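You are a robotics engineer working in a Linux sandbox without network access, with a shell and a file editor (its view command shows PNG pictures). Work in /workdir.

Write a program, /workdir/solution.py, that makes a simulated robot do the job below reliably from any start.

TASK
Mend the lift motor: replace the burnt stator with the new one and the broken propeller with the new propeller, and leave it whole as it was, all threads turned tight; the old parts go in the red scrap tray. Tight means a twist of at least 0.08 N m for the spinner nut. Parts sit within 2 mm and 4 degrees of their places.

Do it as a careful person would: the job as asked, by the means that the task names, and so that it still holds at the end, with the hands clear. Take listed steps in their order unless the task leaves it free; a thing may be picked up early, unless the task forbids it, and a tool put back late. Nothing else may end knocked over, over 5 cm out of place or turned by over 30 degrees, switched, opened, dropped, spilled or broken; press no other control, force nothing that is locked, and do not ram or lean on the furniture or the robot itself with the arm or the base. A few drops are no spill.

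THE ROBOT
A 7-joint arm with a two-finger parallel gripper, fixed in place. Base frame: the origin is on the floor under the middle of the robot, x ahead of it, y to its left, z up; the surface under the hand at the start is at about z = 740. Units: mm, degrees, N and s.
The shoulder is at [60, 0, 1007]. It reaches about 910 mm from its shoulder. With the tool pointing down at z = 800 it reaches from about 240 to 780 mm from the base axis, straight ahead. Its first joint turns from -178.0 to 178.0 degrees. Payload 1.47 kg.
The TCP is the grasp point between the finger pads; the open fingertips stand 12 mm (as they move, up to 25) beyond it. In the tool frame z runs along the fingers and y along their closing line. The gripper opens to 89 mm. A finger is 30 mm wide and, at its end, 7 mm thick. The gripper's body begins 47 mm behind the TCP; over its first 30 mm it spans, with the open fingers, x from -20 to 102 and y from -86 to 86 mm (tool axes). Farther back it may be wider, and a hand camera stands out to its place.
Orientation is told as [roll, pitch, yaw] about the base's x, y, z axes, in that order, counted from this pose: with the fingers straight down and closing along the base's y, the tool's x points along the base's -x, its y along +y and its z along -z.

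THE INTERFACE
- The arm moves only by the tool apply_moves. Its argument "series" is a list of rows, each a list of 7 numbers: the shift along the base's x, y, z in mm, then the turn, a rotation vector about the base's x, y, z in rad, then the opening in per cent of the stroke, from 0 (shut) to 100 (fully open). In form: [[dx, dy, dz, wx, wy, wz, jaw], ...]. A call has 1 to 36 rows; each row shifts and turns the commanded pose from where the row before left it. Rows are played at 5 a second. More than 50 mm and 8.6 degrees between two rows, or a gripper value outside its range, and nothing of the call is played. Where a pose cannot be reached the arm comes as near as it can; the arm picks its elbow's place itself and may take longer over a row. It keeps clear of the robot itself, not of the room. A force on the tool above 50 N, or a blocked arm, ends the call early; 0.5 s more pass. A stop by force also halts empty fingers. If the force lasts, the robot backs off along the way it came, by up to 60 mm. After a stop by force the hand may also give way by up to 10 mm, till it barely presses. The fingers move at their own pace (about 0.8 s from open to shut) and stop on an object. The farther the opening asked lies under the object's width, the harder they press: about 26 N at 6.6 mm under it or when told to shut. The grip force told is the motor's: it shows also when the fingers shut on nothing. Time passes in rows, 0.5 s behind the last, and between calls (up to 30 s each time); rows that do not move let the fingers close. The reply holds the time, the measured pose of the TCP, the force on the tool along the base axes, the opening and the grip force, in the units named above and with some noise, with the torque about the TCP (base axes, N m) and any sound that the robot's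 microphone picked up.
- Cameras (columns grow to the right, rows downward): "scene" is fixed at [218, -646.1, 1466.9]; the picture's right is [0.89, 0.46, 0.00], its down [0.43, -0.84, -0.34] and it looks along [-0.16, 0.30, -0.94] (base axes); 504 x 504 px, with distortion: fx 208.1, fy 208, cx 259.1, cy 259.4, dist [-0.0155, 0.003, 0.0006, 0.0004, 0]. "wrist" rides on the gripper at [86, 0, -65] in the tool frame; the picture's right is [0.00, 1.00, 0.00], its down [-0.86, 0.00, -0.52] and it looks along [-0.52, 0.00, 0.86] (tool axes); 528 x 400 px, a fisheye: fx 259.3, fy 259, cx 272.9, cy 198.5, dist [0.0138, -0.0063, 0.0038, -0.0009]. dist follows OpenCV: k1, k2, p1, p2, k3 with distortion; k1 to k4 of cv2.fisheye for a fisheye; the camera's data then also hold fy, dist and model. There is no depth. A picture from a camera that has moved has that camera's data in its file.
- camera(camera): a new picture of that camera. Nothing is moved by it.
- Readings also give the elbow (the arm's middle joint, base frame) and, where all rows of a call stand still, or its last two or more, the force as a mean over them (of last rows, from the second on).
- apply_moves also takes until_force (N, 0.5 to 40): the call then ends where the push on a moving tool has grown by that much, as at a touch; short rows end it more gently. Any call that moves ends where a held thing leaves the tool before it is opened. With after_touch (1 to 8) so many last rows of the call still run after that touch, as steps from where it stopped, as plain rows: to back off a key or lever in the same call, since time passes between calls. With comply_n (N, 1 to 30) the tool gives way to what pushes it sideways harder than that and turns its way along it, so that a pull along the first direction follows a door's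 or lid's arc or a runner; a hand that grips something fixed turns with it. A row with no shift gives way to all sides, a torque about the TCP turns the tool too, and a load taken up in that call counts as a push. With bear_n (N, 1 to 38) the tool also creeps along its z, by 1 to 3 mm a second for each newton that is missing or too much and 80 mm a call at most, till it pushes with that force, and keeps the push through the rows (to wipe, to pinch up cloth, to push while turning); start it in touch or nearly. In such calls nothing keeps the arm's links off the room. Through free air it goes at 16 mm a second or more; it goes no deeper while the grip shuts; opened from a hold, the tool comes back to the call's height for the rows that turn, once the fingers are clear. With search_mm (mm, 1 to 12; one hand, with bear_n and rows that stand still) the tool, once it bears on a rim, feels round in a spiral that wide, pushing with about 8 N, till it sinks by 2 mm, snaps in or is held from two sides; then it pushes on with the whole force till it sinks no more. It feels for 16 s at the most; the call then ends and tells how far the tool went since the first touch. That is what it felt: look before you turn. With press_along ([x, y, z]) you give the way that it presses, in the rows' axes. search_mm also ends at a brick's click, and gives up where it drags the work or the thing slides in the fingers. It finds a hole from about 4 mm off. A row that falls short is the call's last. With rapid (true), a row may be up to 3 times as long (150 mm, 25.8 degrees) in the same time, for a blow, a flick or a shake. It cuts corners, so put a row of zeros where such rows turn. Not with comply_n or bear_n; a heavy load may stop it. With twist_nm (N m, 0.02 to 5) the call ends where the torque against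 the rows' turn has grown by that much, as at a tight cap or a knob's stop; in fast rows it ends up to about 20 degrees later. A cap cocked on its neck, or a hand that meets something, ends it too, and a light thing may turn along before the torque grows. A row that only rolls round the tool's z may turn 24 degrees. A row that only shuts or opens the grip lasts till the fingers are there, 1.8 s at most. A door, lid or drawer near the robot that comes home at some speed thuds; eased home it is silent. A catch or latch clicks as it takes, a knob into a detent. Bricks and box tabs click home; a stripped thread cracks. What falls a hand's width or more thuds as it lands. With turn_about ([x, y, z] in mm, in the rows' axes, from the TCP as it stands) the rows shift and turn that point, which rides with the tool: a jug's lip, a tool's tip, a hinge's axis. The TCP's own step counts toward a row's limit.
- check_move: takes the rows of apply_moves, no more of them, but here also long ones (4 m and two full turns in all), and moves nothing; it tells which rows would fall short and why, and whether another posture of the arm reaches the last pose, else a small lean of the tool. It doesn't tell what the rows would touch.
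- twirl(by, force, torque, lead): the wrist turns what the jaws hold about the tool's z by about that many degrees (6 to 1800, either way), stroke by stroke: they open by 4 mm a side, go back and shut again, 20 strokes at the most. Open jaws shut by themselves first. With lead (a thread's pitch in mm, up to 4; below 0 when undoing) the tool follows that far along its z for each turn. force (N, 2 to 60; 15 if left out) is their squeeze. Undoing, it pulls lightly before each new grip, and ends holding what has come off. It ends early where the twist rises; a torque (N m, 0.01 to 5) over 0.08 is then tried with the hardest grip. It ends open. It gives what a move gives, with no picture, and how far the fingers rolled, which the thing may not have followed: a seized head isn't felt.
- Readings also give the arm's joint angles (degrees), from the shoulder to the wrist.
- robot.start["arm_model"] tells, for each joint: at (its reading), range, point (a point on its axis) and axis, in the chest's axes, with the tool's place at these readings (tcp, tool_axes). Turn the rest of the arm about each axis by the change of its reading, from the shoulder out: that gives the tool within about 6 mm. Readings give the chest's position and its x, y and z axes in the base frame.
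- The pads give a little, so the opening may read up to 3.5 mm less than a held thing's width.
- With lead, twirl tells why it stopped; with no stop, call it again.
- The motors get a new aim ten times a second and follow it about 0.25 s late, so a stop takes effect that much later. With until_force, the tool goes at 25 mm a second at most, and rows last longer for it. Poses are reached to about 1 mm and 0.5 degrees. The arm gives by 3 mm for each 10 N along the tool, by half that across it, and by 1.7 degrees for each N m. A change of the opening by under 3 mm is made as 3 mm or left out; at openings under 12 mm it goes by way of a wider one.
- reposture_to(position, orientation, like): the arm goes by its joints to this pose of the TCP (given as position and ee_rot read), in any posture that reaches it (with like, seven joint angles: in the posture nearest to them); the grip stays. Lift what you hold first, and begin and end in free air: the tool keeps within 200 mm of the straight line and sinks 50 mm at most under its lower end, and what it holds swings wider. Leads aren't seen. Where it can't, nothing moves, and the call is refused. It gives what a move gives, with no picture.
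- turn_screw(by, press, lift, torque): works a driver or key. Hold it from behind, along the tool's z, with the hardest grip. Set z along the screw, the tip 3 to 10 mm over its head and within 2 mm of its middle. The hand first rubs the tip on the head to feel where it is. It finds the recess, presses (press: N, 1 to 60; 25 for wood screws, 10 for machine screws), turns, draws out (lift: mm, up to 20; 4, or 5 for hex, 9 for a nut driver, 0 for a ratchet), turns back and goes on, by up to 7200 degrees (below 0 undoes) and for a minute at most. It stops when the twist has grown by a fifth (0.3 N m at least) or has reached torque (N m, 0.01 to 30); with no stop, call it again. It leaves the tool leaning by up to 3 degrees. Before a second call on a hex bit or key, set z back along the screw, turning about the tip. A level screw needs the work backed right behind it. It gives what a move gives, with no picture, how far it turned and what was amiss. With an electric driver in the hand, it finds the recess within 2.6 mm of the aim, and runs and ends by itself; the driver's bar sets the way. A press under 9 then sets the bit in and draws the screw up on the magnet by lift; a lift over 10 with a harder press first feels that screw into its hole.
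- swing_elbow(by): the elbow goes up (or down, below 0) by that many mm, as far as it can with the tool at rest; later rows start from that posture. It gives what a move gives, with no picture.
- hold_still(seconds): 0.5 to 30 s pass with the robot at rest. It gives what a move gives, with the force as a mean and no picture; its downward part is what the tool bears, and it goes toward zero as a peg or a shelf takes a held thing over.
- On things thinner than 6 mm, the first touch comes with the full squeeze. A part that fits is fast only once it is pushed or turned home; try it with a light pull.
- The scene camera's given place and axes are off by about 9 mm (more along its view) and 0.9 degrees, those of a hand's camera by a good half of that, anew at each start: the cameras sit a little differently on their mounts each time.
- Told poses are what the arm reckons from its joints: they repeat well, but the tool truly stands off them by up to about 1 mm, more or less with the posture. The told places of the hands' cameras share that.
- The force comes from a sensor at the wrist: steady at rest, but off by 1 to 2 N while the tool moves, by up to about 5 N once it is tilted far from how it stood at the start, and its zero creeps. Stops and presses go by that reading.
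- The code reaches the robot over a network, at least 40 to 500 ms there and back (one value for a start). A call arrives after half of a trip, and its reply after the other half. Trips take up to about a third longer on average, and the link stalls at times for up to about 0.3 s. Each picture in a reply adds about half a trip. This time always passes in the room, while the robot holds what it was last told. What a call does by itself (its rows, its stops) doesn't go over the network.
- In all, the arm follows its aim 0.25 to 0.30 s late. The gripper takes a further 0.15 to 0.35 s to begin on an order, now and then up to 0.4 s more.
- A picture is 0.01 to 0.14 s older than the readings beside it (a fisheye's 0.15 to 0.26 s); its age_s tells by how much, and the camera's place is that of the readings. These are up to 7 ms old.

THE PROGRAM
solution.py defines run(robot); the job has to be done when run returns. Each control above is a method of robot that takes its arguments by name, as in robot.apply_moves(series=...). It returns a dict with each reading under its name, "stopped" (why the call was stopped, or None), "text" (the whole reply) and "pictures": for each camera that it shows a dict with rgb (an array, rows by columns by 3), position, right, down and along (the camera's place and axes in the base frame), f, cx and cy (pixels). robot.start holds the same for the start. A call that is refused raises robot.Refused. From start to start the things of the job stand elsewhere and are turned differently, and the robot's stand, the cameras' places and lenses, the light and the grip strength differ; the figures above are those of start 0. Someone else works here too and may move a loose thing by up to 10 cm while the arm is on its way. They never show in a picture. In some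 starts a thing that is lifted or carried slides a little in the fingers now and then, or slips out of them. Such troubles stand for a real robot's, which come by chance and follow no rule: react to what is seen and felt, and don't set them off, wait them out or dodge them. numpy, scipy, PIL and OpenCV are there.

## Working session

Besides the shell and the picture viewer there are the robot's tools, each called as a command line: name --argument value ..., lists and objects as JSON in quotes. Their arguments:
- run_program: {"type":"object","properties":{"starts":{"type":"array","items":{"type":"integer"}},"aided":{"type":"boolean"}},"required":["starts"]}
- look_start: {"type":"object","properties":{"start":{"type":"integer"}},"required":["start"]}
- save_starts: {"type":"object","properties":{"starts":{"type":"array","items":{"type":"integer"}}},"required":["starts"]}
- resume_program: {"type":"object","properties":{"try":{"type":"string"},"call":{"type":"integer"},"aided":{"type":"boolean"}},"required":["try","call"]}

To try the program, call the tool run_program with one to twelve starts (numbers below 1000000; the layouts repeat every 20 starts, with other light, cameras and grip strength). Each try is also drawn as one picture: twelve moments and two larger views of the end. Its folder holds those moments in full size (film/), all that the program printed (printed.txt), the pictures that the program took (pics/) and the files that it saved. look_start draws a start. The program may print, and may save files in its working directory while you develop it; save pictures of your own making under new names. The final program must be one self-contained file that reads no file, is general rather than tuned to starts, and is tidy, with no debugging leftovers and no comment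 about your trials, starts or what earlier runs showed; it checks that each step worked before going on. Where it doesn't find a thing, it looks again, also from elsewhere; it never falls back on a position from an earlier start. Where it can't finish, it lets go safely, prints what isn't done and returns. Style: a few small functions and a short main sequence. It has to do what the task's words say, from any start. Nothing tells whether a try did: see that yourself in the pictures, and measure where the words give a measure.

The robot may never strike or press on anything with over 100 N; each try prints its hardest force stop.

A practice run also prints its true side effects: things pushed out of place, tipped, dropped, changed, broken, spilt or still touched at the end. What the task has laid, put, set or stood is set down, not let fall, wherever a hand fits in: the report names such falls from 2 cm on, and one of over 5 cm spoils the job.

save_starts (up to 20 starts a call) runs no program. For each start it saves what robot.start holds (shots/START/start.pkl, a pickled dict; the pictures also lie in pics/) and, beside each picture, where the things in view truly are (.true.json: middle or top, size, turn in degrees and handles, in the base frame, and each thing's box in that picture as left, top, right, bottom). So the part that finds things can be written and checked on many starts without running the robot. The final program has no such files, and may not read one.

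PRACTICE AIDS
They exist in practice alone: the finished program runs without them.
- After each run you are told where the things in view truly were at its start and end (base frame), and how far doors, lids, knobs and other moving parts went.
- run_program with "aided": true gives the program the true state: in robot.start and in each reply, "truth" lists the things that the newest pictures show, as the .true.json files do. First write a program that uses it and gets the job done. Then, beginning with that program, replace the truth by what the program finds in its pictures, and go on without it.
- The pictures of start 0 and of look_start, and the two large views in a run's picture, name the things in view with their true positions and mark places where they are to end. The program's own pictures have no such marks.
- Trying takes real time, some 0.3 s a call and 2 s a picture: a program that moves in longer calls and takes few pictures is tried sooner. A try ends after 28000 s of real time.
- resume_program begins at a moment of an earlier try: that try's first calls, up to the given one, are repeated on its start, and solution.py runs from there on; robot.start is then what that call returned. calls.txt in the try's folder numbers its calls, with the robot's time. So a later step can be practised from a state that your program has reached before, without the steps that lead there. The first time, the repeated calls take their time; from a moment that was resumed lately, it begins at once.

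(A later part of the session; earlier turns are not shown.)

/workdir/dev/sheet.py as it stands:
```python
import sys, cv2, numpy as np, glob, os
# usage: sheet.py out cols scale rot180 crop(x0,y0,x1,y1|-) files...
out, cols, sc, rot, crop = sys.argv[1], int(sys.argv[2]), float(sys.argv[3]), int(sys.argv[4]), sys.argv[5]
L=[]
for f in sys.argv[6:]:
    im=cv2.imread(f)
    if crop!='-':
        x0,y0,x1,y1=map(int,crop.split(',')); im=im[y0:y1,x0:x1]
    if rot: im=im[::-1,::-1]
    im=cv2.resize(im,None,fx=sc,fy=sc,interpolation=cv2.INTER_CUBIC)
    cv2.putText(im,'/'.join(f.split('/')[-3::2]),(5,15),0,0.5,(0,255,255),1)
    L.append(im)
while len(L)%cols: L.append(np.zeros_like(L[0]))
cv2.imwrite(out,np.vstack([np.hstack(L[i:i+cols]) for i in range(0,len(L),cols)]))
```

run_program --starts '[0,2,3,4,11,14,15,19]' --aided true

```text
start 0: the program ran to its end; ended at 459 s after 207 calls; force stops 0; side effects: none; picture: runs/021_start0/film.png
truly, at the start (base frame, mm): new stator middle [469.0, -579.0, 756.0], turned -46.0 degrees; new propeller middle [539.0, -433.0, 766.0], turned 135.0 degrees; motor bell middle [365.0, -542.0, 802.0], turned -135.0 degrees; spinner nut middle [365.0, -542.0, 833.0], turned -135.0 degrees; burnt stator middle [365.0, -542.0, 785.0], turned -135.0 degrees; broken propeller middle [375.0, -530.0, 806.0], turned -127.0 degrees; lift scrap top [243.0, -714.0, 753.0], turned -135.0 degrees
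truly, at the end (base frame, mm): new stator middle [365.0, -542.0, 785.0], turned -44.0 degrees; new propeller middle [366.0, -543.0, 806.0], turned -127.0 degrees; propeller collar middle [365.0, -543.0, 816.0], turned -134.0 degrees; motor bell middle [366.0, -543.0, 802.0], turned -134.0 degrees; spinner nut middle [366.0, -543.0, 833.0], turned 97.0 degrees; burnt stator middle [187.0, -691.0, 760.0], turned -131.0 degrees; broken propeller middle [243.0, -692.0, 758.0], turned 134.0 degrees; lift scrap top [243.0, -714.0, 753.0], turned -135.0 degrees; motor test block middle [366.0, -543.0, 771.0], turned -135.0 degrees; blue project board middle [390.0, -567.0, 756.0], turned -135.0 degrees; red scrap tray middle [243.0, -714.0, 761.0], turned -135.0 degrees; lift motor leaflet middle [587.0, -751.0, 873.0], turned -134.0 degrees
The motor is mended.

start 2: the program ran to its end; ended at 491 s after 229 calls; force stops 0; side effects: none; picture: runs/021_start2/film.png
truly, at the start (base frame, mm): new stator middle [415.0, -418.0, 753.0], turned -131.0 degrees; new propeller middle [609.0, -433.0, 766.0], turned 135.0 degrees; propeller collar middle [436.0, -542.0, 816.0], turned -135.0 degrees; motor bell middle [436.0, -542.0, 802.0], turned -135.0 degrees; spinner nut middle [436.0, -542.0, 833.0], turned -135.0 degrees; burnt stator middle [436.0, -542.0, 785.0], turned -135.0 degrees; broken propeller middle [445.0, -530.0, 806.0], turned -127.0 degrees; lift scrap top [314.0, -714.0, 753.0], turned -135.0 degrees
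truly, at the end (base frame, mm): new stator middle [436.0, -543.0, 785.0], turned -46.0 degrees; new propeller middle [436.0, -543.0, 806.0], turned -128.0 degrees; propeller collar middle [436.0, -542.0, 816.0], turned -135.0 degrees; motor bell middle [436.0, -543.0, 802.0], turned -135.0 degrees; spinner nut middle [436.0, -543.0, 833.0], turned 103.0 degrees; burnt stator middle [259.0, -692.0, 760.0], turned -134.0 degrees; broken propeller middle [317.0, -693.0, 758.0], turned 134.0 degrees; lift scrap top [314.0, -714.0, 753.0], turned -135.0 degrees; motor test block middle [436.0, -543.0, 771.0], turned -135.0 degrees; blue project board middle [461.0, -567.0, 756.0], turned -135.0 degrees; red scrap tray middle [314.0, -714.0, 761.0], turned -135.0 degrees; lift motor leaflet middle [637.0, -764.0, 873.0], turned -128.0 degrees
Setback: the new stator is not in the fingers
The motor is mended.

start 3: the program ran to its end; ended at 605 s after 263 calls; force stops 0; side effects: none; picture: runs/021_start3/film.png
truly, at the start (base frame, mm): new stator middle [668.0, -381.0, 754.0], turned -16.0 degrees; new propeller middle [574.0, -398.0, 766.0], turned 135.0 degrees; propeller collar middle [401.0, -507.0, 816.0], turned -135.0 degrees; motor bell middle [401.0, -507.0, 802.0], turned -135.0 degrees; spinner nut middle [401.0, -507.0, 833.0], turned -135.0 degrees; burnt stator middle [401.0, -507.0, 785.0], turned -135.0 degrees; broken propeller middle [410.0, -495.0, 806.0], turned -127.0 degrees; lift scrap top [278.0, -679.0, 753.0], turned -135.0 degrees; blue club t-shirt middle [755.0, -224.0, 779.0], its own corners (two of the hem, then the upper outer ends) [[816.0, -170.0, 746.0], [775.0, -236.0, 745.0], [674.0, -166.0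, 745.0], [850.0, -232.0, 747.0]], the middle of its top edge [653.0, -251.0, 746.0], 17% lying open
truly, at the end (base frame, mm): new stator middle [401.0, -507.0, 785.0], turned 166.0 degrees; new propeller middle [401.0, -508.0, 806.0], turned -127.0 degrees; propeller collar middle [400.0, -507.0, 816.0], turned -135.0 degrees; motor bell middle [401.0, -507.0, 802.0], turned -134.0 degrees; spinner nut middle [401.0, -507.0, 833.0], turned 69.0 degrees; burnt stator middle [223.0, -659.0, 760.0], turned -135.0 degrees; broken propeller middle [282.0, -658.0, 758.0], turned 135.0 degrees; lift scrap top [279.0, -679.0, 753.0], turned -135.0 degrees; motor test block middle [401.0, -507.0, 771.0], turned -135.0 degrees; blue project board middle [426.0, -532.0, 756.0], turned -135.0 degrees; red scrap tray middle [279.0, -679.0, 761.0], turned -135.0 degrees; lift motor leaflet middle [608.0, -716.0, 873.0], turned -139.0 degrees
Setback: stopped in row 15: the held thing left the tool; the commanded pose is now the measured one
Setback: the spinner nut is not where it should be
The motor is mended.

start 4: the program ran to its end; ended at 428 s after 216 calls; force stops 1, the hardest at 50 N; side effects: none; picture: runs/021_start4/film.png
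truly, at the start (base frame, mm): new stator middle [702.0, 112.0, 756.0], turned -50.0 degrees; new propeller middle [637.0, 175.0, 766.0], turned -180.0 degrees; propeller collar middle [592.0, -25.0, 816.0], turned -90.0 degrees; motor bell middle [592.0, -25.0, 802.0], turned -90.0 degrees; spinner nut middle [592.0, -25.0, 833.0], turned -90.0 degrees; broken propeller middle [590.0, -10.0, 806.0], turned -82.0 degrees; lift scrap top [627.0, -233.0, 753.0], turned -90.0 degrees; landing pad middle [607.0, -463.0, 764.0], its own corners [[616.0, -469.0, 741.0], [533.0, -375.0, 750.0], [596.0, -412.0, 830.0], [711.0, -577.0, 741.0]], 19% lying open; red scrap tray middle [627.0, -233.0, 761.0], turned -90.0 degrees
truly, at the end (base frame, mm): new stator middle [592.0, -25.0, 785.0], turned -58.0 degrees; new propeller middle [593.0, -25.0, 806.0], turned -82.0 degrees; propeller collar middle [592.0, -26.0, 816.0], turned -90.0 degrees; motor bell middle [592.0, -25.0, 802.0], turned -88.0 degrees; spinner nut middle [592.0, -25.0, 833.0], turned 154.0 degrees; burnt stator middle [572.0, -259.0, 760.0], turned -90.0 degrees; broken propeller middle [613.0, -217.0, 758.0], turned -179.0 degrees; lift scrap top [627.0, -233.0, 753.0], turned -90.0 degrees; motor test block middle [592.0, -25.0, 771.0], turned -90.0 degrees; blue project board middle [627.0, -25.0, 756.0], turned -90.0 degrees; red scrap tray middle [627.0, -233.0, 761.0], turned -90.0 degrees; lift motor leaflet middle [895.0, -43.0, 873.0], turned -94.0 degrees
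Setback: the new stator is not in the fingers
The motor is mended.

start 11: the program ran to its end; ended at 452 s after 211 calls; force stops 0; side effects: none; picture: runs/021_start11/film.png
truly, at the start (base frame, mm): new stator middle [642.0, -281.0, 754.0], turned -1.0 degrees; new propeller middle [609.0, -362.0, 766.0], turned 135.0 degrees; propeller collar middle [436.0, -472.0, 816.0], turned -135.0 degrees; motor bell middle [436.0, -472.0, 802.0], turned -135.0 degrees; spinner nut middle [436.0, -472.0, 833.0], turned -135.0 degrees; burnt stator middle [436.0, -472.0, 785.0], turned -135.0 degrees; broken propeller middle [445.0, -460.0, 806.0], turned -127.0 degrees; lift scrap top [314.0, -644.0, 753.0], turned -135.0 degrees; red scrap tray middle [314.0, -644.0, 761.0], turned -135.0 degrees; motor test block middle [436.0, -472.0, 771.0], turned -135.0 degrees; blue project board middle [461.0, -496.0, 756.0], turned -135.0 degrees; landing pad middle [137.0, -793.0, 764.0], its own corners [[139.0, -802.0, 741.0], [147.0, -677.0, 750.0], [165.0, -748.0, 830.0], [130.0, -946.0, 741.0]], 19% lying open
truly, at the end (base frame, mm): new stator middle [436.0, -471.0, 785.0], turned -167.0 degrees; new propeller middle [436.0, -471.0, 806.0], turned -127.0 degrees; propeller collar middle [436.0, -471.0, 816.0], turned -136.0 degrees; motor bell middle [436.0, -471.0, 802.0], turned -136.0 degrees; spinner nut middle [436.0, -471.0, 833.0], turned 106.0 degrees; burnt stator middle [257.0, -620.0, 760.0], turned -135.0 degrees; broken propeller middle [312.0, -621.0, 758.0], turned 135.0 degrees; lift scrap top [314.0, -643.0, 753.0], turned -135.0 degrees; motor test block middle [436.0, -471.0, 771.0], turned -135.0 degrees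; blue project board middle [461.0, -496.0, 756.0], turned -135.0 degrees; red scrap tray middle [314.0, -643.0, 761.0], turned -135.0 degrees; lift motor leaflet middle [649.0, -654.0, 873.0], turned -137.0 degrees
The motor is mended.

start 14: the program ran to its end; ended at 476 s after 215 calls; force stops 0; side effects: none; picture: runs/021_start14/film.png
truly, at the start (base frame, mm): new stator middle [708.0, 238.0, 756.0], turned 151.0 degrees; new propeller middle [637.0, 175.0, 766.0], turned -180.0 degrees; motor bell middle [592.0, -25.0, 802.0], turned -90.0 degrees; spinner nut middle [592.0, -25.0, 833.0], turned -90.0 degrees; burnt stator middle [592.0, -25.0, 785.0], turned -90.0 degrees; broken propeller middle [590.0, -10.0, 806.0], turned -82.0 degrees; lift scrap top [627.0, -233.0, 753.0], turned -90.0 degrees; motor test block middle [592.0, -25.0, 771.0], turned -90.0 degrees; blue project board middle [627.0, -25.0, 756.0], turned -90.0 degrees; red scrap tray middle [627.0, -233.0, 761.0], turned -90.0 degrees
truly, at the end (base frame, mm): new stator middle [708.0, 238.0, 756.0], turned 151.0 degrees; new propeller middle [637.0, 175.0, 766.0], turned -180.0 degrees; propeller collar middle [435.0, -90.0, 744.0], turned -90.0 degrees; motor bell middle [367.0, -107.0, 756.0], turned 9.0 degrees; spinner nut middle [436.0, -158.0, 749.0], turned 11.0 degrees; burnt stator middle [592.0, -25.0, 785.0], turned -90.0 degrees; broken propeller middle [612.0, -218.0, 758.0], turned -180.0 degrees; lift scrap top [627.0, -233.0, 753.0], turned -90.0 degrees; motor test block middle [592.0, -25.0, 771.0], turned -90.0 degrees; blue project board middle [627.0, -25.0, 756.0], turned -90.0 degrees; red scrap tray middle [627.0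, -233.0, 761.0], turned -90.0 degrees
Setback: stopped in row 15: the held thing left the tool; the commanded pose is now the measured one
Setback: the fingers met something over the spinner nut
Setback: stopped in row 8: the held thing left the tool; the commanded pose is now the measured one
Setback: stopped in row 7: the held thing left the tool; the commanded pose is now the measured one
Setback: the bell found no rest
Setback: the bell found no rest
Setback: the bell found no rest
Setback: the bell found no rest
Setback: the bell found no rest
Setback: the bell found no rest
Setback: the bell found no rest
Setback: the bell found no rest
Setback: the bell found no rest
Setback: the bell found no rest
Setback: the bell found no rest
Setback: the bell found no rest
Setback: the bell found no rest
Setback: the bell found no rest
Setback: the bell found no rest
Setback: the bell found no rest
Setback: the bell found no rest
Setback: the bell found no rest
Setback: the bell found no rest
Setback: the bell found no rest
Setback: the bell found no rest
Setback: the bell found no rest
Setback: stopped in row 6: the held thing left the tool; the commanded pose is now the measured one
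Not done: take off the bell; scrap the burnt stator; fit the new stator; fit the bell; snap the bell home; fit the new propeller; fit the collar; screw the spinner nut tight

start 15: the program ran to its end; ended at 552 s after 215 calls; force stops 0; side effects: none; picture: runs/021_start15/film.png
truly, at the start (base frame, mm): new stator middle [481.0, -354.0, 753.0], turned 82.0 degrees; new propeller middle [716.0, -327.0, 766.0], turned 135.0 degrees; propeller collar middle [542.0, -436.0, 816.0], turned -135.0 degrees; motor bell middle [542.0, -436.0, 802.0], turned -135.0 degrees; spinner nut middle [542.0, -436.0, 833.0], turned -135.0 degrees; burnt stator middle [542.0, -436.0, 785.0], turned -135.0 degrees; broken propeller middle [551.0, -424.0, 806.0], turned -127.0 degrees; lift scrap top [420.0, -608.0, 753.0], turned -135.0 degrees
truly, at the end (base frame, mm): new stator middle [542.0, -437.0, 785.0], turned 164.0 degrees; new propeller middle [542.0, -437.0, 806.0], turned -127.0 degrees; propeller collar middle [542.0, -436.0, 816.0], turned -136.0 degrees; motor bell middle [542.0, -436.0, 802.0], turned -136.0 degrees; spinner nut middle [542.0, -436.0, 833.0], turned 99.0 degrees; burnt stator middle [364.0, -584.0, 760.0], turned -135.0 degrees; broken propeller middle [419.0, -585.0, 758.0], turned 136.0 degrees; lift scrap top [420.0, -608.0, 753.0], turned -135.0 degrees; motor test block middle [542.0, -436.0, 771.0], turned -135.0 degrees; blue project board middle [567.0, -461.0, 756.0], turned -135.0 degrees; red scrap tray middle [420.0, -608.0, 761.0], turned -135.0 degrees; lift motor leaflet middle [741.0, -655.0, 873.0], turned -138.0 degrees
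truly, parts that move: card spares box inner wall turns from 90 (shut) to 0 (open) degrees: 0 at the start, 0 to 0 on the way, 0 at the end
The motor is mended.

start 19: the program ran to its end; ended at 824 s after 333 calls; force stops 0; side effects: none; picture: runs/021_start19/film.png
truly, at the start (base frame, mm): new stator middle [558.0, -496.0, 756.0], turned -77.0 degrees; new propeller middle [609.0, -433.0, 766.0], turned 135.0 degrees; propeller collar middle [436.0, -542.0, 816.0], turned -135.0 degrees; motor bell middle [436.0, -542.0, 802.0], turned -135.0 degrees; spinner nut middle [436.0, -542.0, 833.0], turned -135.0 degrees; burnt stator middle [436.0, -542.0, 785.0], turned -135.0 degrees; broken propeller middle [445.0, -530.0, 806.0], turned -127.0 degrees; lift scrap top [314.0, -714.0, 753.0], turned -135.0 degrees; motor test block middle [436.0, -542.0, 771.0], turned -135.0 degrees
truly, at the end (base frame, mm): new stator middle [508.0, -447.0, 756.0], turned -73.0 degrees; new propeller middle [610.0, -433.0, 766.0], turned 135.0 degrees; propeller collar middle [280.0, -478.0, 744.0], turned -134.0 degrees; motor bell middle [333.0, -425.0, 766.0], turned -135.0 degrees; spinner nut middle [234.0, -524.0, 752.0], turned 53.0 degrees; burnt stator middle [258.0, -690.0, 760.0], turned -135.0 degrees; broken propeller middle [314.0, -693.0, 758.0], turned 135.0 degrees; lift scrap top [314.0, -714.0, 753.0], turned -135.0 degrees; motor test block middle [436.0, -543.0, 771.0], turned -135.0 degrees; red scrap tray middle [314.0, -714.0, 761.0], turned -135.0 degrees
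Setback: the new stator is not in the fingers
Setback: the new stator cannot be made out
Setback: the new stator cannot be made out
Setback: the new stator cannot be made out
Setback: the new stator cannot be made out
Setback: the new stator cannot be made out
Setback: the new stator is not in the fingers
Setback: the new stator cannot be made out
Not done: fit the new stator; fit the bell; snap the bell home; fit the new propeller; fit the collar; screw the spinner nut tight
```

```bash
cd /workdir && for s in 2 4 19; do echo "=== $s"; awk '/^> fit new stator/{c++} c>=1' runs/021_start$s/log.txt | head -48 | cut -c1-220; done
```

```text
=== 2
> fit new stator
> locate new stator
  91 t209 app 36 [ 417.4 -423.9  914.7] [  0.1   0.  -33. ] F [ 0.1 -0.2 -0.2] Tz 0.0 gap 60.0 j -36 15 153 
  92 camera TRUE [415.0, -418.0, 753.0] foot 739.0 yaw -131.0 tilt 19
  = pinpoint new stator 0.64 [ 413.7 -415.7  760.2] on 740 tilt [-14.8  14.8] off 0.1
  = pinpoint new stator 0.35 [ 328.6 -433.5  759.9] on 740 tilt [-34.4 -83.1] off 13.8
  = pinpoint new stator 0.27 [ 440.7 -549.9  798. ] on 778 tilt [-63.6 -63.6] off 5.2
  = pinpoint new stator 0.16 [ 466.6 -542.7  769. ] on 749 tilt [63.6 63.6] off 15.0
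  = search new stator True [ 417.3 -419.2  747.2] [-14.8  14.8]
  93 t216 app 25 [ 413.  -415.2  806.8] [  0.   -0.1 135.3] F [ 0.5 -0.6  0. ] Tz 0.0 gap 60.0 j -9 6 -9 
  94 camera TRUE [415.0, -418.0, 753.0] foot 739.0 yaw -131.0 tilt 19
  = settle new stator 0.62 [ 414.1 -416.3  759.3] on 740 tilt [-10.6  13.6]
  = locate new stator [ 416.6 -419.9  745.9] mid [ 415.3 -418.3  752.6] tilt [-10.6  13.6] head -1.6 TRUE [415.0, -418.0, 753.0] foot 739.0 yaw -131.0 tilt 19
> grasp new stator
  95 t219 app 3 [ 416.6 -420.6  806.7] [  0.    0.2 127.7] F [ 0.  -0.4  0.2] Tz 0.01 gap 54.1 j -10 7 -2 
  96 t221 app 7 until=4 [ 416.6 -419.3  771.8] [ -0.1   0.1 127.8] F [ 0.1 -0.1  0.1] Tz 0.01 gap 54.1 j -10 8 -3 
  97 t223 app 1 [ 416.1 -420.   773.5] [  0.    0.1 127.8] F [ 0.1 -0.3  1.8] Tz 0.01 gap 39.7 j -10 8 -3 
  98 t225 app 8 [ 416.1 -419.2  806.4] [  0.    0.1 127.7] F [-0.2  0.  -1.2] Tz -0.01 gap 39.7 j -10 7 -2 
> lay
  99 t229 app 18 [ 440.4 -320.   806.2] [  -0.1  -17.5 -135.6] F [ 0.1 -0.5 -0.9] Tz -0.02 gap 39.7 j 2 -25 -60 
  100 t233 app 15 until=3 [ 441.  -320.6  767.6] [  -0.1  -17.  -135.7] F [-0.1 -0.2  0.1] Tz 0.0 gap 39.7 j 1 -26 -59 row 13: the force on the tool changed by as much 
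  101 t235 app 4 [ 440.5 -320.4  797.8] [  -0.1  -16.9 -135.7] F [0.1 0.  0. ] Tz -0.01 gap 53.6 j 2 -24 -61 
> locate new stator
  102 t237 app 6 [ 436.4 -325.5  915.2] [  -0.1   -0.2 -136.1] F [-0.1  0.1  0. ] Tz 0.0 gap 59.5 j 4 -1 -84 
  103 camera TRUE [435.0, -326.0, 747.0] foot 740.0 yaw -34.0 tilt 0
  = pinpoint new stator 0.57 [ 436.5 -325.7  754. ] on 740 tilt [0. 0.] off 2.9
  = pinpoint new stator 0.59 [ 333.2 -422.8  760. ] on 740 tilt [-63.6 -63.6] off 2.5
  = pinpoint new stator 0.38 [ 345.5 -410.4  760.2] on 740 tilt [-14.8 -14.8] off 10.4
  = pinpoint new stator 0.35 [ 555.5 -308.6  760. ] on 740 tilt [ 63.6 -63.6] off 2.1
  = search new stator True [ 343.1 -412.9  760. ] [-63.6 -63.6]
  104 t240 app 7 [ 332.9 -422.8  837.3] [   0.1    0.  -147. ] F [ 0.  -0.5 -0.3] Tz 0.0 gap 59.5 j -3 1 -91 
  105 camera TRUE [435.0, -326.0, 747.0] foot 740.0 yaw -34.0 tilt 0
  = settle new stator 0.39 [ 335.6 -420.9  763.7] on 743 tilt [-61.5 -61.5]
  = locate new stator [ 345.7 -412.5  763. ] mid [ 340.8 -417.5  763.3] tilt [-61.5 -61.5] head -2.9 TRUE [435.0, -326.0, 747.0] foot 740.0 yaw -34.0 tilt 0
> grasp new stator
  106 t248 app 22 [ 337.  -420.3  837.9] [-0.1 -0.2 57.1] F [ 0.2  0.  -0.2] Tz 0.0 gap 53.6 j -25 11 58 
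  107 t251 app 12 until=4 [ 336.9 -422.2  779.3] [ 0.2  0.2 56.6] F [0.  0.1 0.2] Tz 0.0 gap 53.6 j -21 14 57 
  108 t252 app 1 [ 336.3 -421.4  779.5] [ 0.1  0.2 56.6] F [ 0.1 -0.1  0.2] Tz 0.0 gap 53.6 j -21 14 57 
  109 t254 app 1 [ 336.6 -421.5  780.5] [ 0.3  0.3 56.5] F [-0.5  0.1  1.9] Tz 0.0 gap 46.4 j -21 14 57 
PRINT Setback: the new stator is not in the fingers
> recover
  110 t255 app 2 [ 336.6 -421.5  781. ] [ 0.4  0.3 56.5] F [-1.   0.8  4.5] Tz -0.01 gap 46.4 j -21 13 58 
  111 t257 app 4 [ 336.3 -421.   820.7] [ 0.4  0.3 56.6] F [ 0.   0.  -0.4] Tz 0.0 gap 56.3 j -23 10 60 
> fit new stator
> locate new stator
  112 t259 app 5 [ 336.  -422.2  915.1] [-0.2 -0.1 57.1] F [-0.4  0.4 -0.1] Tz 0.0 gap 60.5 j -26 6 62 
  113 camera TRUE [435.0, -326.0, 747.0] foot 740.0 yaw -34.0 tilt 0
  = pinpoint new stator 0.58 [ 434.3 -328.7  754. ] on 740 tilt [0. 0.] off 10.5
=== 4
> fit new stator
> locate new stator
  88 t194 app 26 [701.1 108.  916.3] [ 0.2 -0.2 89.9] F [0.2 0.3 0.1] Tz -0.01 gap 60.0 j -15 11 94 
  89 camera TRUE [702.0, 112.0, 756.0] foot 749.0 yaw -50.0 tilt 0
  = pinpoint new stator 0.65 [702.3 108.9 769.2] on 749 tilt [ -0. -21.] off 4.3
  = pinpoint new stator 0.38 [596.2 229.8 769. ] on 749 tilt [63.6 63.6] off 7.4
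  = pinpoint new stator 0.25 [618.5  30.4 787. ] on 767 tilt [ 0. 90.] off 11.4
  = pinpoint new stator 0.06 [628.9 189.7 768.9] on 749 tilt [34.4 83.1] off 13.1
  = search new stator True [702.3 113.9 756.2] [ -0. -21.]
  90 t196 app 5 [702.6 109.3 814.1] [-0.2  0.  90.1] F [0.4 0.2 0. ] Tz 0.01 gap 60.0 j -14 12 93 
  91 camera TRUE [702.0, 112.0, 756.0] foot 749.0 yaw -50.0 tilt 0
  = settle new stator 0.62 [702.2 111.7 763. ] on 749 tilt [0. 0.]
  = locate new stator [702.1 111.3 749. ] mid [702.1 111.3 756. ] tilt [0. 0.] head -5.7 TRUE [702.0, 112.0, 756.0] foot 749.0 yaw -50.0 tilt 0
> grasp new stator
  92 t204 app 25 [703.2 110.8 810.2] [  0.2  -0.1 -89.9] F [0.8 0.2 0. ] Tz 0.01 gap 54.0 j 18 -16 -72 
  93 t206 app 7 until=4 [702.3 111.6 777.1] [  0.   -0.1 -90. ] F [0.1 0.4 0.8] Tz 0.01 gap 54.4 j 18 -16 -71 row 7: the force on the tool changed by as much a
  94 t207 app 1 [702.5 111.5 778.4] [  0.1  -0.1 -90. ] F [0.3 0.2 0. ] Tz 0.0 gap 54.0 j 18 -16 -71 
  95 t208 app 1 [702.2 111.7 778. ] [ -0.1   0.1 -90. ] F [0.4 0.2 0. ] Tz 0.0 gap 0.0 j 18 -16 -72 
PRINT Setback: the new stator is not in the fingers
> recover
  96 t210 app 2 [702.2 111.8 778. ] [ -0.1   0.1 -90. ] F [0.4 0.2 0. ] Tz -0.01 gap 0.0 j 18 -16 -72 
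  97 t211 app 4 [701.8 111.9 817.8] [ -0.1   0.1 -90. ] F [ 0.5  0.3 -0.5] Tz 0.0 gap 10.0 j 18 -15 -72 
> fit new stator
> locate new stator
  98 t213 app 5 [702.6 110.8 914.9] [ -0.1   0.1 -89.9] F [0.1 0.2 0.4] Tz 0.0 gap 60.0 j 20 -13 -74 
  99 camera TRUE [644.0, 124.0, 756.0] foot 749.0 yaw -56.0 tilt 0
  = pinpoint new stator 0.71 [645.1 123.6 763. ] on 749 tilt [0. 0.] off 0.3
  = pinpoint new stator 0.27 [629.5   8.8 786.9] on 767 tilt [ 83.1 -34.4] off 14.0
  = pinpoint new stator 0.25 [653.  136.1 768.9] on 749 tilt [34.4 83.1] off 12.0
  = pinpoint new stator 0.14 [585.9  -6.2 797.9] on 778 tilt [-83.1  34.4] off 17.0
  = search new stator True [645.1 123.6 749. ] [0. 0.]
  100 t216 app 6 [644.7 124.  809.9] [  0.1  -0.2 -90.3] F [ 0.4  0.5 -0.2] Tz 0.01 gap 59.6 j 19 -15 -68 
  101 camera TRUE [644.0, 124.0, 756.0] foot 749.0 yaw -56.0 tilt 0
  = settle new stator 0.68 [644.7 123.9 763. ] on 749 tilt [0. 0.]
  = locate new stator [644.4 124.1 749. ] mid [644.4 124.1 756. ] tilt [0. 0.] head -12.3 TRUE [644.0, 124.0, 756.0] foot 749.0 yaw -56.0 tilt 0
> grasp new stator
  102 t219 app 3 [645.  124.1 811.3] [  0.2   0.2 -89.7] F [0.4 0.2 0. ] Tz 0.0 gap 54.0 j 20 -14 -69 
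  103 t221 app 8 until=4 [644.  123.8 774. ] [ -0.3  -0.1 -90.2] F [0.2 0.4 0.3] Tz 0.01 gap 54.0 j 18 -16 -68 
  104 t222 app 1 [644. 124. 774.] [ -0.3  -0.1 -90.2] F [0.3 0.3 0. ] Tz 0.01 gap 54.0 j 18 -16 -68 
  105 t223 app 1 [644. 124. 774.] [ -0.3  -0.1 -90.2] F [0.2 0.3 0. ] Tz 0.0 gap 54.0 j 18 -16 -68 
  106 t224 app 1 [644.8 124.7 774.2] [ -0.3  -0.1 -90.2] F [0.3 0.2 0.1] Tz 0.0 gap 54.0 j 18 -16 -68 
  107 t226 app 1 [644.8 124.8 774.2] [ -0.3  -0.1 -90.2] F [0.4 0.3 0.1] Tz 0.0 gap 39.2 j 18 -16 -68 
  108 t228 app 8 [644.9 124.5 806.3] [ -0.3  -0.1 -90.2] F [ 0.3  0.3 -0.7] Tz 0.0 gap 39.2 j 19 -15 -69 
> insert new stator
  109 t231 app 13 [592.9 -25.  839.6] [  0.1   0.  -92.8] F [ 0.4  0.3 -0.8] Tz 0.0 gap 39.2 j 18 -9 -84 
  110 camera TRUE [593.0, -25.0, 822.0] foot 814.0 yaw -59.0 tilt 1
  = pinpoint new stator 0.60 [593.6 -25.8 828.4] on 814 tilt [0. 0.] off 0.7
  = present new stator foot [592.9 -25.5 814.4] head 14.3 want 15.0 TRUE [593.0, -25.0, 822.0] foot 814.0 yaw -59.0 tilt 1
=== 19
> fit new stator
> locate new stator
  85 t210 app 22 [ 556.6 -500.4  916.2] [-1.4  1.3 78. ] F [-0.3 -0.1  0.2] Tz 0.02 gap 60.1 j -13 10 53 
  86 camera TRUE [558.0, -496.0, 756.0] foot 749.0 yaw -77.0 tilt 0
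  = pinpoint new stator 0.61 [ 557.8 -499.3  769.2] on 749 tilt [ -0. -21.] off 2.9
  = pinpoint new stator 0.38 [ 443.5 -544.5  792. ] on 778 tilt [0. 0.] off 10.3
  = pinpoint new stator 0.28 [ 490.4 -517.8  769. ] on 749 tilt [63.6 63.6] off 17.8
  = pinpoint new stator 0.06 [ 649.  -476.6  768.9] on 749 tilt [83.1 34.4] off 4.2
  = search new stator True [ 557.8 -494.3  756.2] [ -0. -21.]
  87 t217 app 26 [ 557.1 -499.2  814.4] [  -0.3    0.  -102.2] F [ 0.1 -0.1 -0.1] Tz 0.02 gap 60.1 j 13 -12 -118 
  88 camera TRUE [508.0, -447.0, 756.0] foot 749.0 yaw -73.0 tilt 0
  = settle new stator 0.29 [ 558.8 -495.7  763. ] on 749 tilt [0. 0.]
> survey new stator
  89 t223 app 18 [ 388.1 -493.2 1015.8] [  0.3   0.  135.3] F [-0.3  0.   0. ] Tz 0.01 gap 60.1 j -8 3 -14 
  90 t224 rep 0 [ 387.  -493.7 1015.1] [  0.3  -0.1 134.8] F [-0.6 -0.7  0. ] Tz 0.01 gap 60.1 j -1 0 -11 
  91 t226 app 5 [ 387.8 -492.3  965. ] [ -0.3   0.1 135.1] F [ 0.  -0.3  0.1] Tz 0.01 gap 60.1 j -1 1 -12 
  92 camera TRUE [508.0, -447.0, 756.0] foot 749.0 yaw -73.0 tilt 0
  = pinpoint new stator 0.36 [ 268.5 -201.   759.9] on 740 tilt [-83.1 -34.4] off 16.5
  = pinpoint new stator 0.31 [ 134.8 -758.4  760. ] on 740 tilt [ 63.6 -63.6] off 12.3
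  = pinpoint new stator 0.36 [ 160.4 -290.3  760. ] on 740 tilt [-63.6 -63.6] off 16.0
  = pinpoint new stator 0.33 [ 136.3 -355.6  759.9] on 740 tilt [34.4 83.1] off 12.9
  = search new stator True [ 170.3 -280.4  760. ] [-63.6 -63.6]
  93 t232 app 15 [ 160.4 -290.5  914.6] [ 0.   0.  45.4] F [-0.1  0.2  0.1] Tz 0.02 gap 60.1 j -7 -4 67 
  94 camera TRUE [508.0, -447.0, 756.0] foot 749.0 yaw -73.0 tilt 0
  = pinpoint new stator 0.37 [ 176.3 -261.3  760. ] on 740 tilt [-63.6  63.6] off 13.8
  = pinpoint new stator 0.36 [ 112.6 -341.7  760. ] on 740 tilt [ 63.6 -63.6] off 16.4
  = pinpoint new stator 0.49 [  87.  -367.1  760. ] on 740 tilt [ 63.6 -63.6] off 3.4
  = pinpoint new stator 0.06 [ 105.3 -418.9  760. ] on 740 tilt [-63.6 -63.6] off 19.8
  = search new stator True [  77.1 -357.2  760. ] [ 63.6 -63.6]
  95 t237 app 15 [  87.6 -368.   806.2] [  0.    0.  134.8] F [ 0.  -0.4  0.1] Tz 0.02 gap 60.1 j -36 -2 -39 
  96 camera TRUE [508.0, -447.0, 756.0] foot 749.0 yaw -73.0 tilt 0
  = settle new stator 0.32 [  88.2 -367.7  765.9] on 744 tilt [ 59.4 -59.4]
> survey new stator
  97 t242 app 11 [ 387.3 -493.  1015.4] [  0.    0.  134.7] F [-0.1  0.3  0.3] Tz 0.03 gap 60.1 j -19 8 -16 
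  98 t243 rep 0 [ 387.3 -492.7 1015.4] [  0.    0.  134.9] F [-0.2 -0.2 -0.2] Tz 0.02 gap 60.1 j -2 1 -12 
  99 t245 app 5 [ 387.6 -493.8  964.2] [  0.   -0.1 134.8] F [ 0.1 -0.1 -0.1] Tz 0.03 gap 60.1 j -2 1 -12 
  100 camera TRUE [508.0, -447.0, 756.0] foot 749.0 yaw -73.0 tilt 0
  = pinpoint new stator 0.36 [ 270.  -205.5  759.9] on 740 tilt [-83.1 -34.4] off 15.7
  = pinpoint new stator 0.30 [ 132.8 -759.2  760. ] on 740 tilt [ 63.6 -63.6] off 14.2
  = pinpoint new stator 0.32 [ 162.2 -293.2  760. ] on 740 tilt [-63.6 -63.6] off 15.3
  = pinpoint new stator 0.32 [ 127.2 -351.2  759.9] on 740 tilt [34.4 83.1] off 5.5
  = search new stator True [ 282.9 -200.1  759.9] [-83.1 -34.4]
  101 t251 app 18 [ 270.2 -205.2  915.1] [ 0.1  0.2 22.7] F [-0.4  0.1  0.3] Tz 0.02 gap 60.1 j 7 4 109 
  102 camera TRUE [508.0, -447.0, 756.0] foot 749.0 yaw -73.0 tilt 0
  = pinpoint new stator 0.59 [356.2 -97.  760. ] on 740 tilt [ 63.6 -63.6] off 13.5
  = pinpoint new stator 0.40 [ 275.3 -175.4  760. ] on 740 tilt [-63.6  63.6] off 10.5
  = pinpoint new stator 0.34 [ 176.7 -271.9  760. ] on 740 tilt [-63.6  63.6] off 7.5
  = pinpoint new stator 0.12 [388.  -79.2 759.9] on 740 tilt [-34.4  83.1] off 17.6
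```

```bash
cd /workdir && python3 dev/sheet.py /tmp/a.png 3 1.0 0 - runs/021_start2/v103.png runs/021_start2/v105.png runs/021_start19/v086.png runs/021_start19/v088.png runs/021_start19/v092.png runs/021_start19/v102.png
```

```text
(no output)
```

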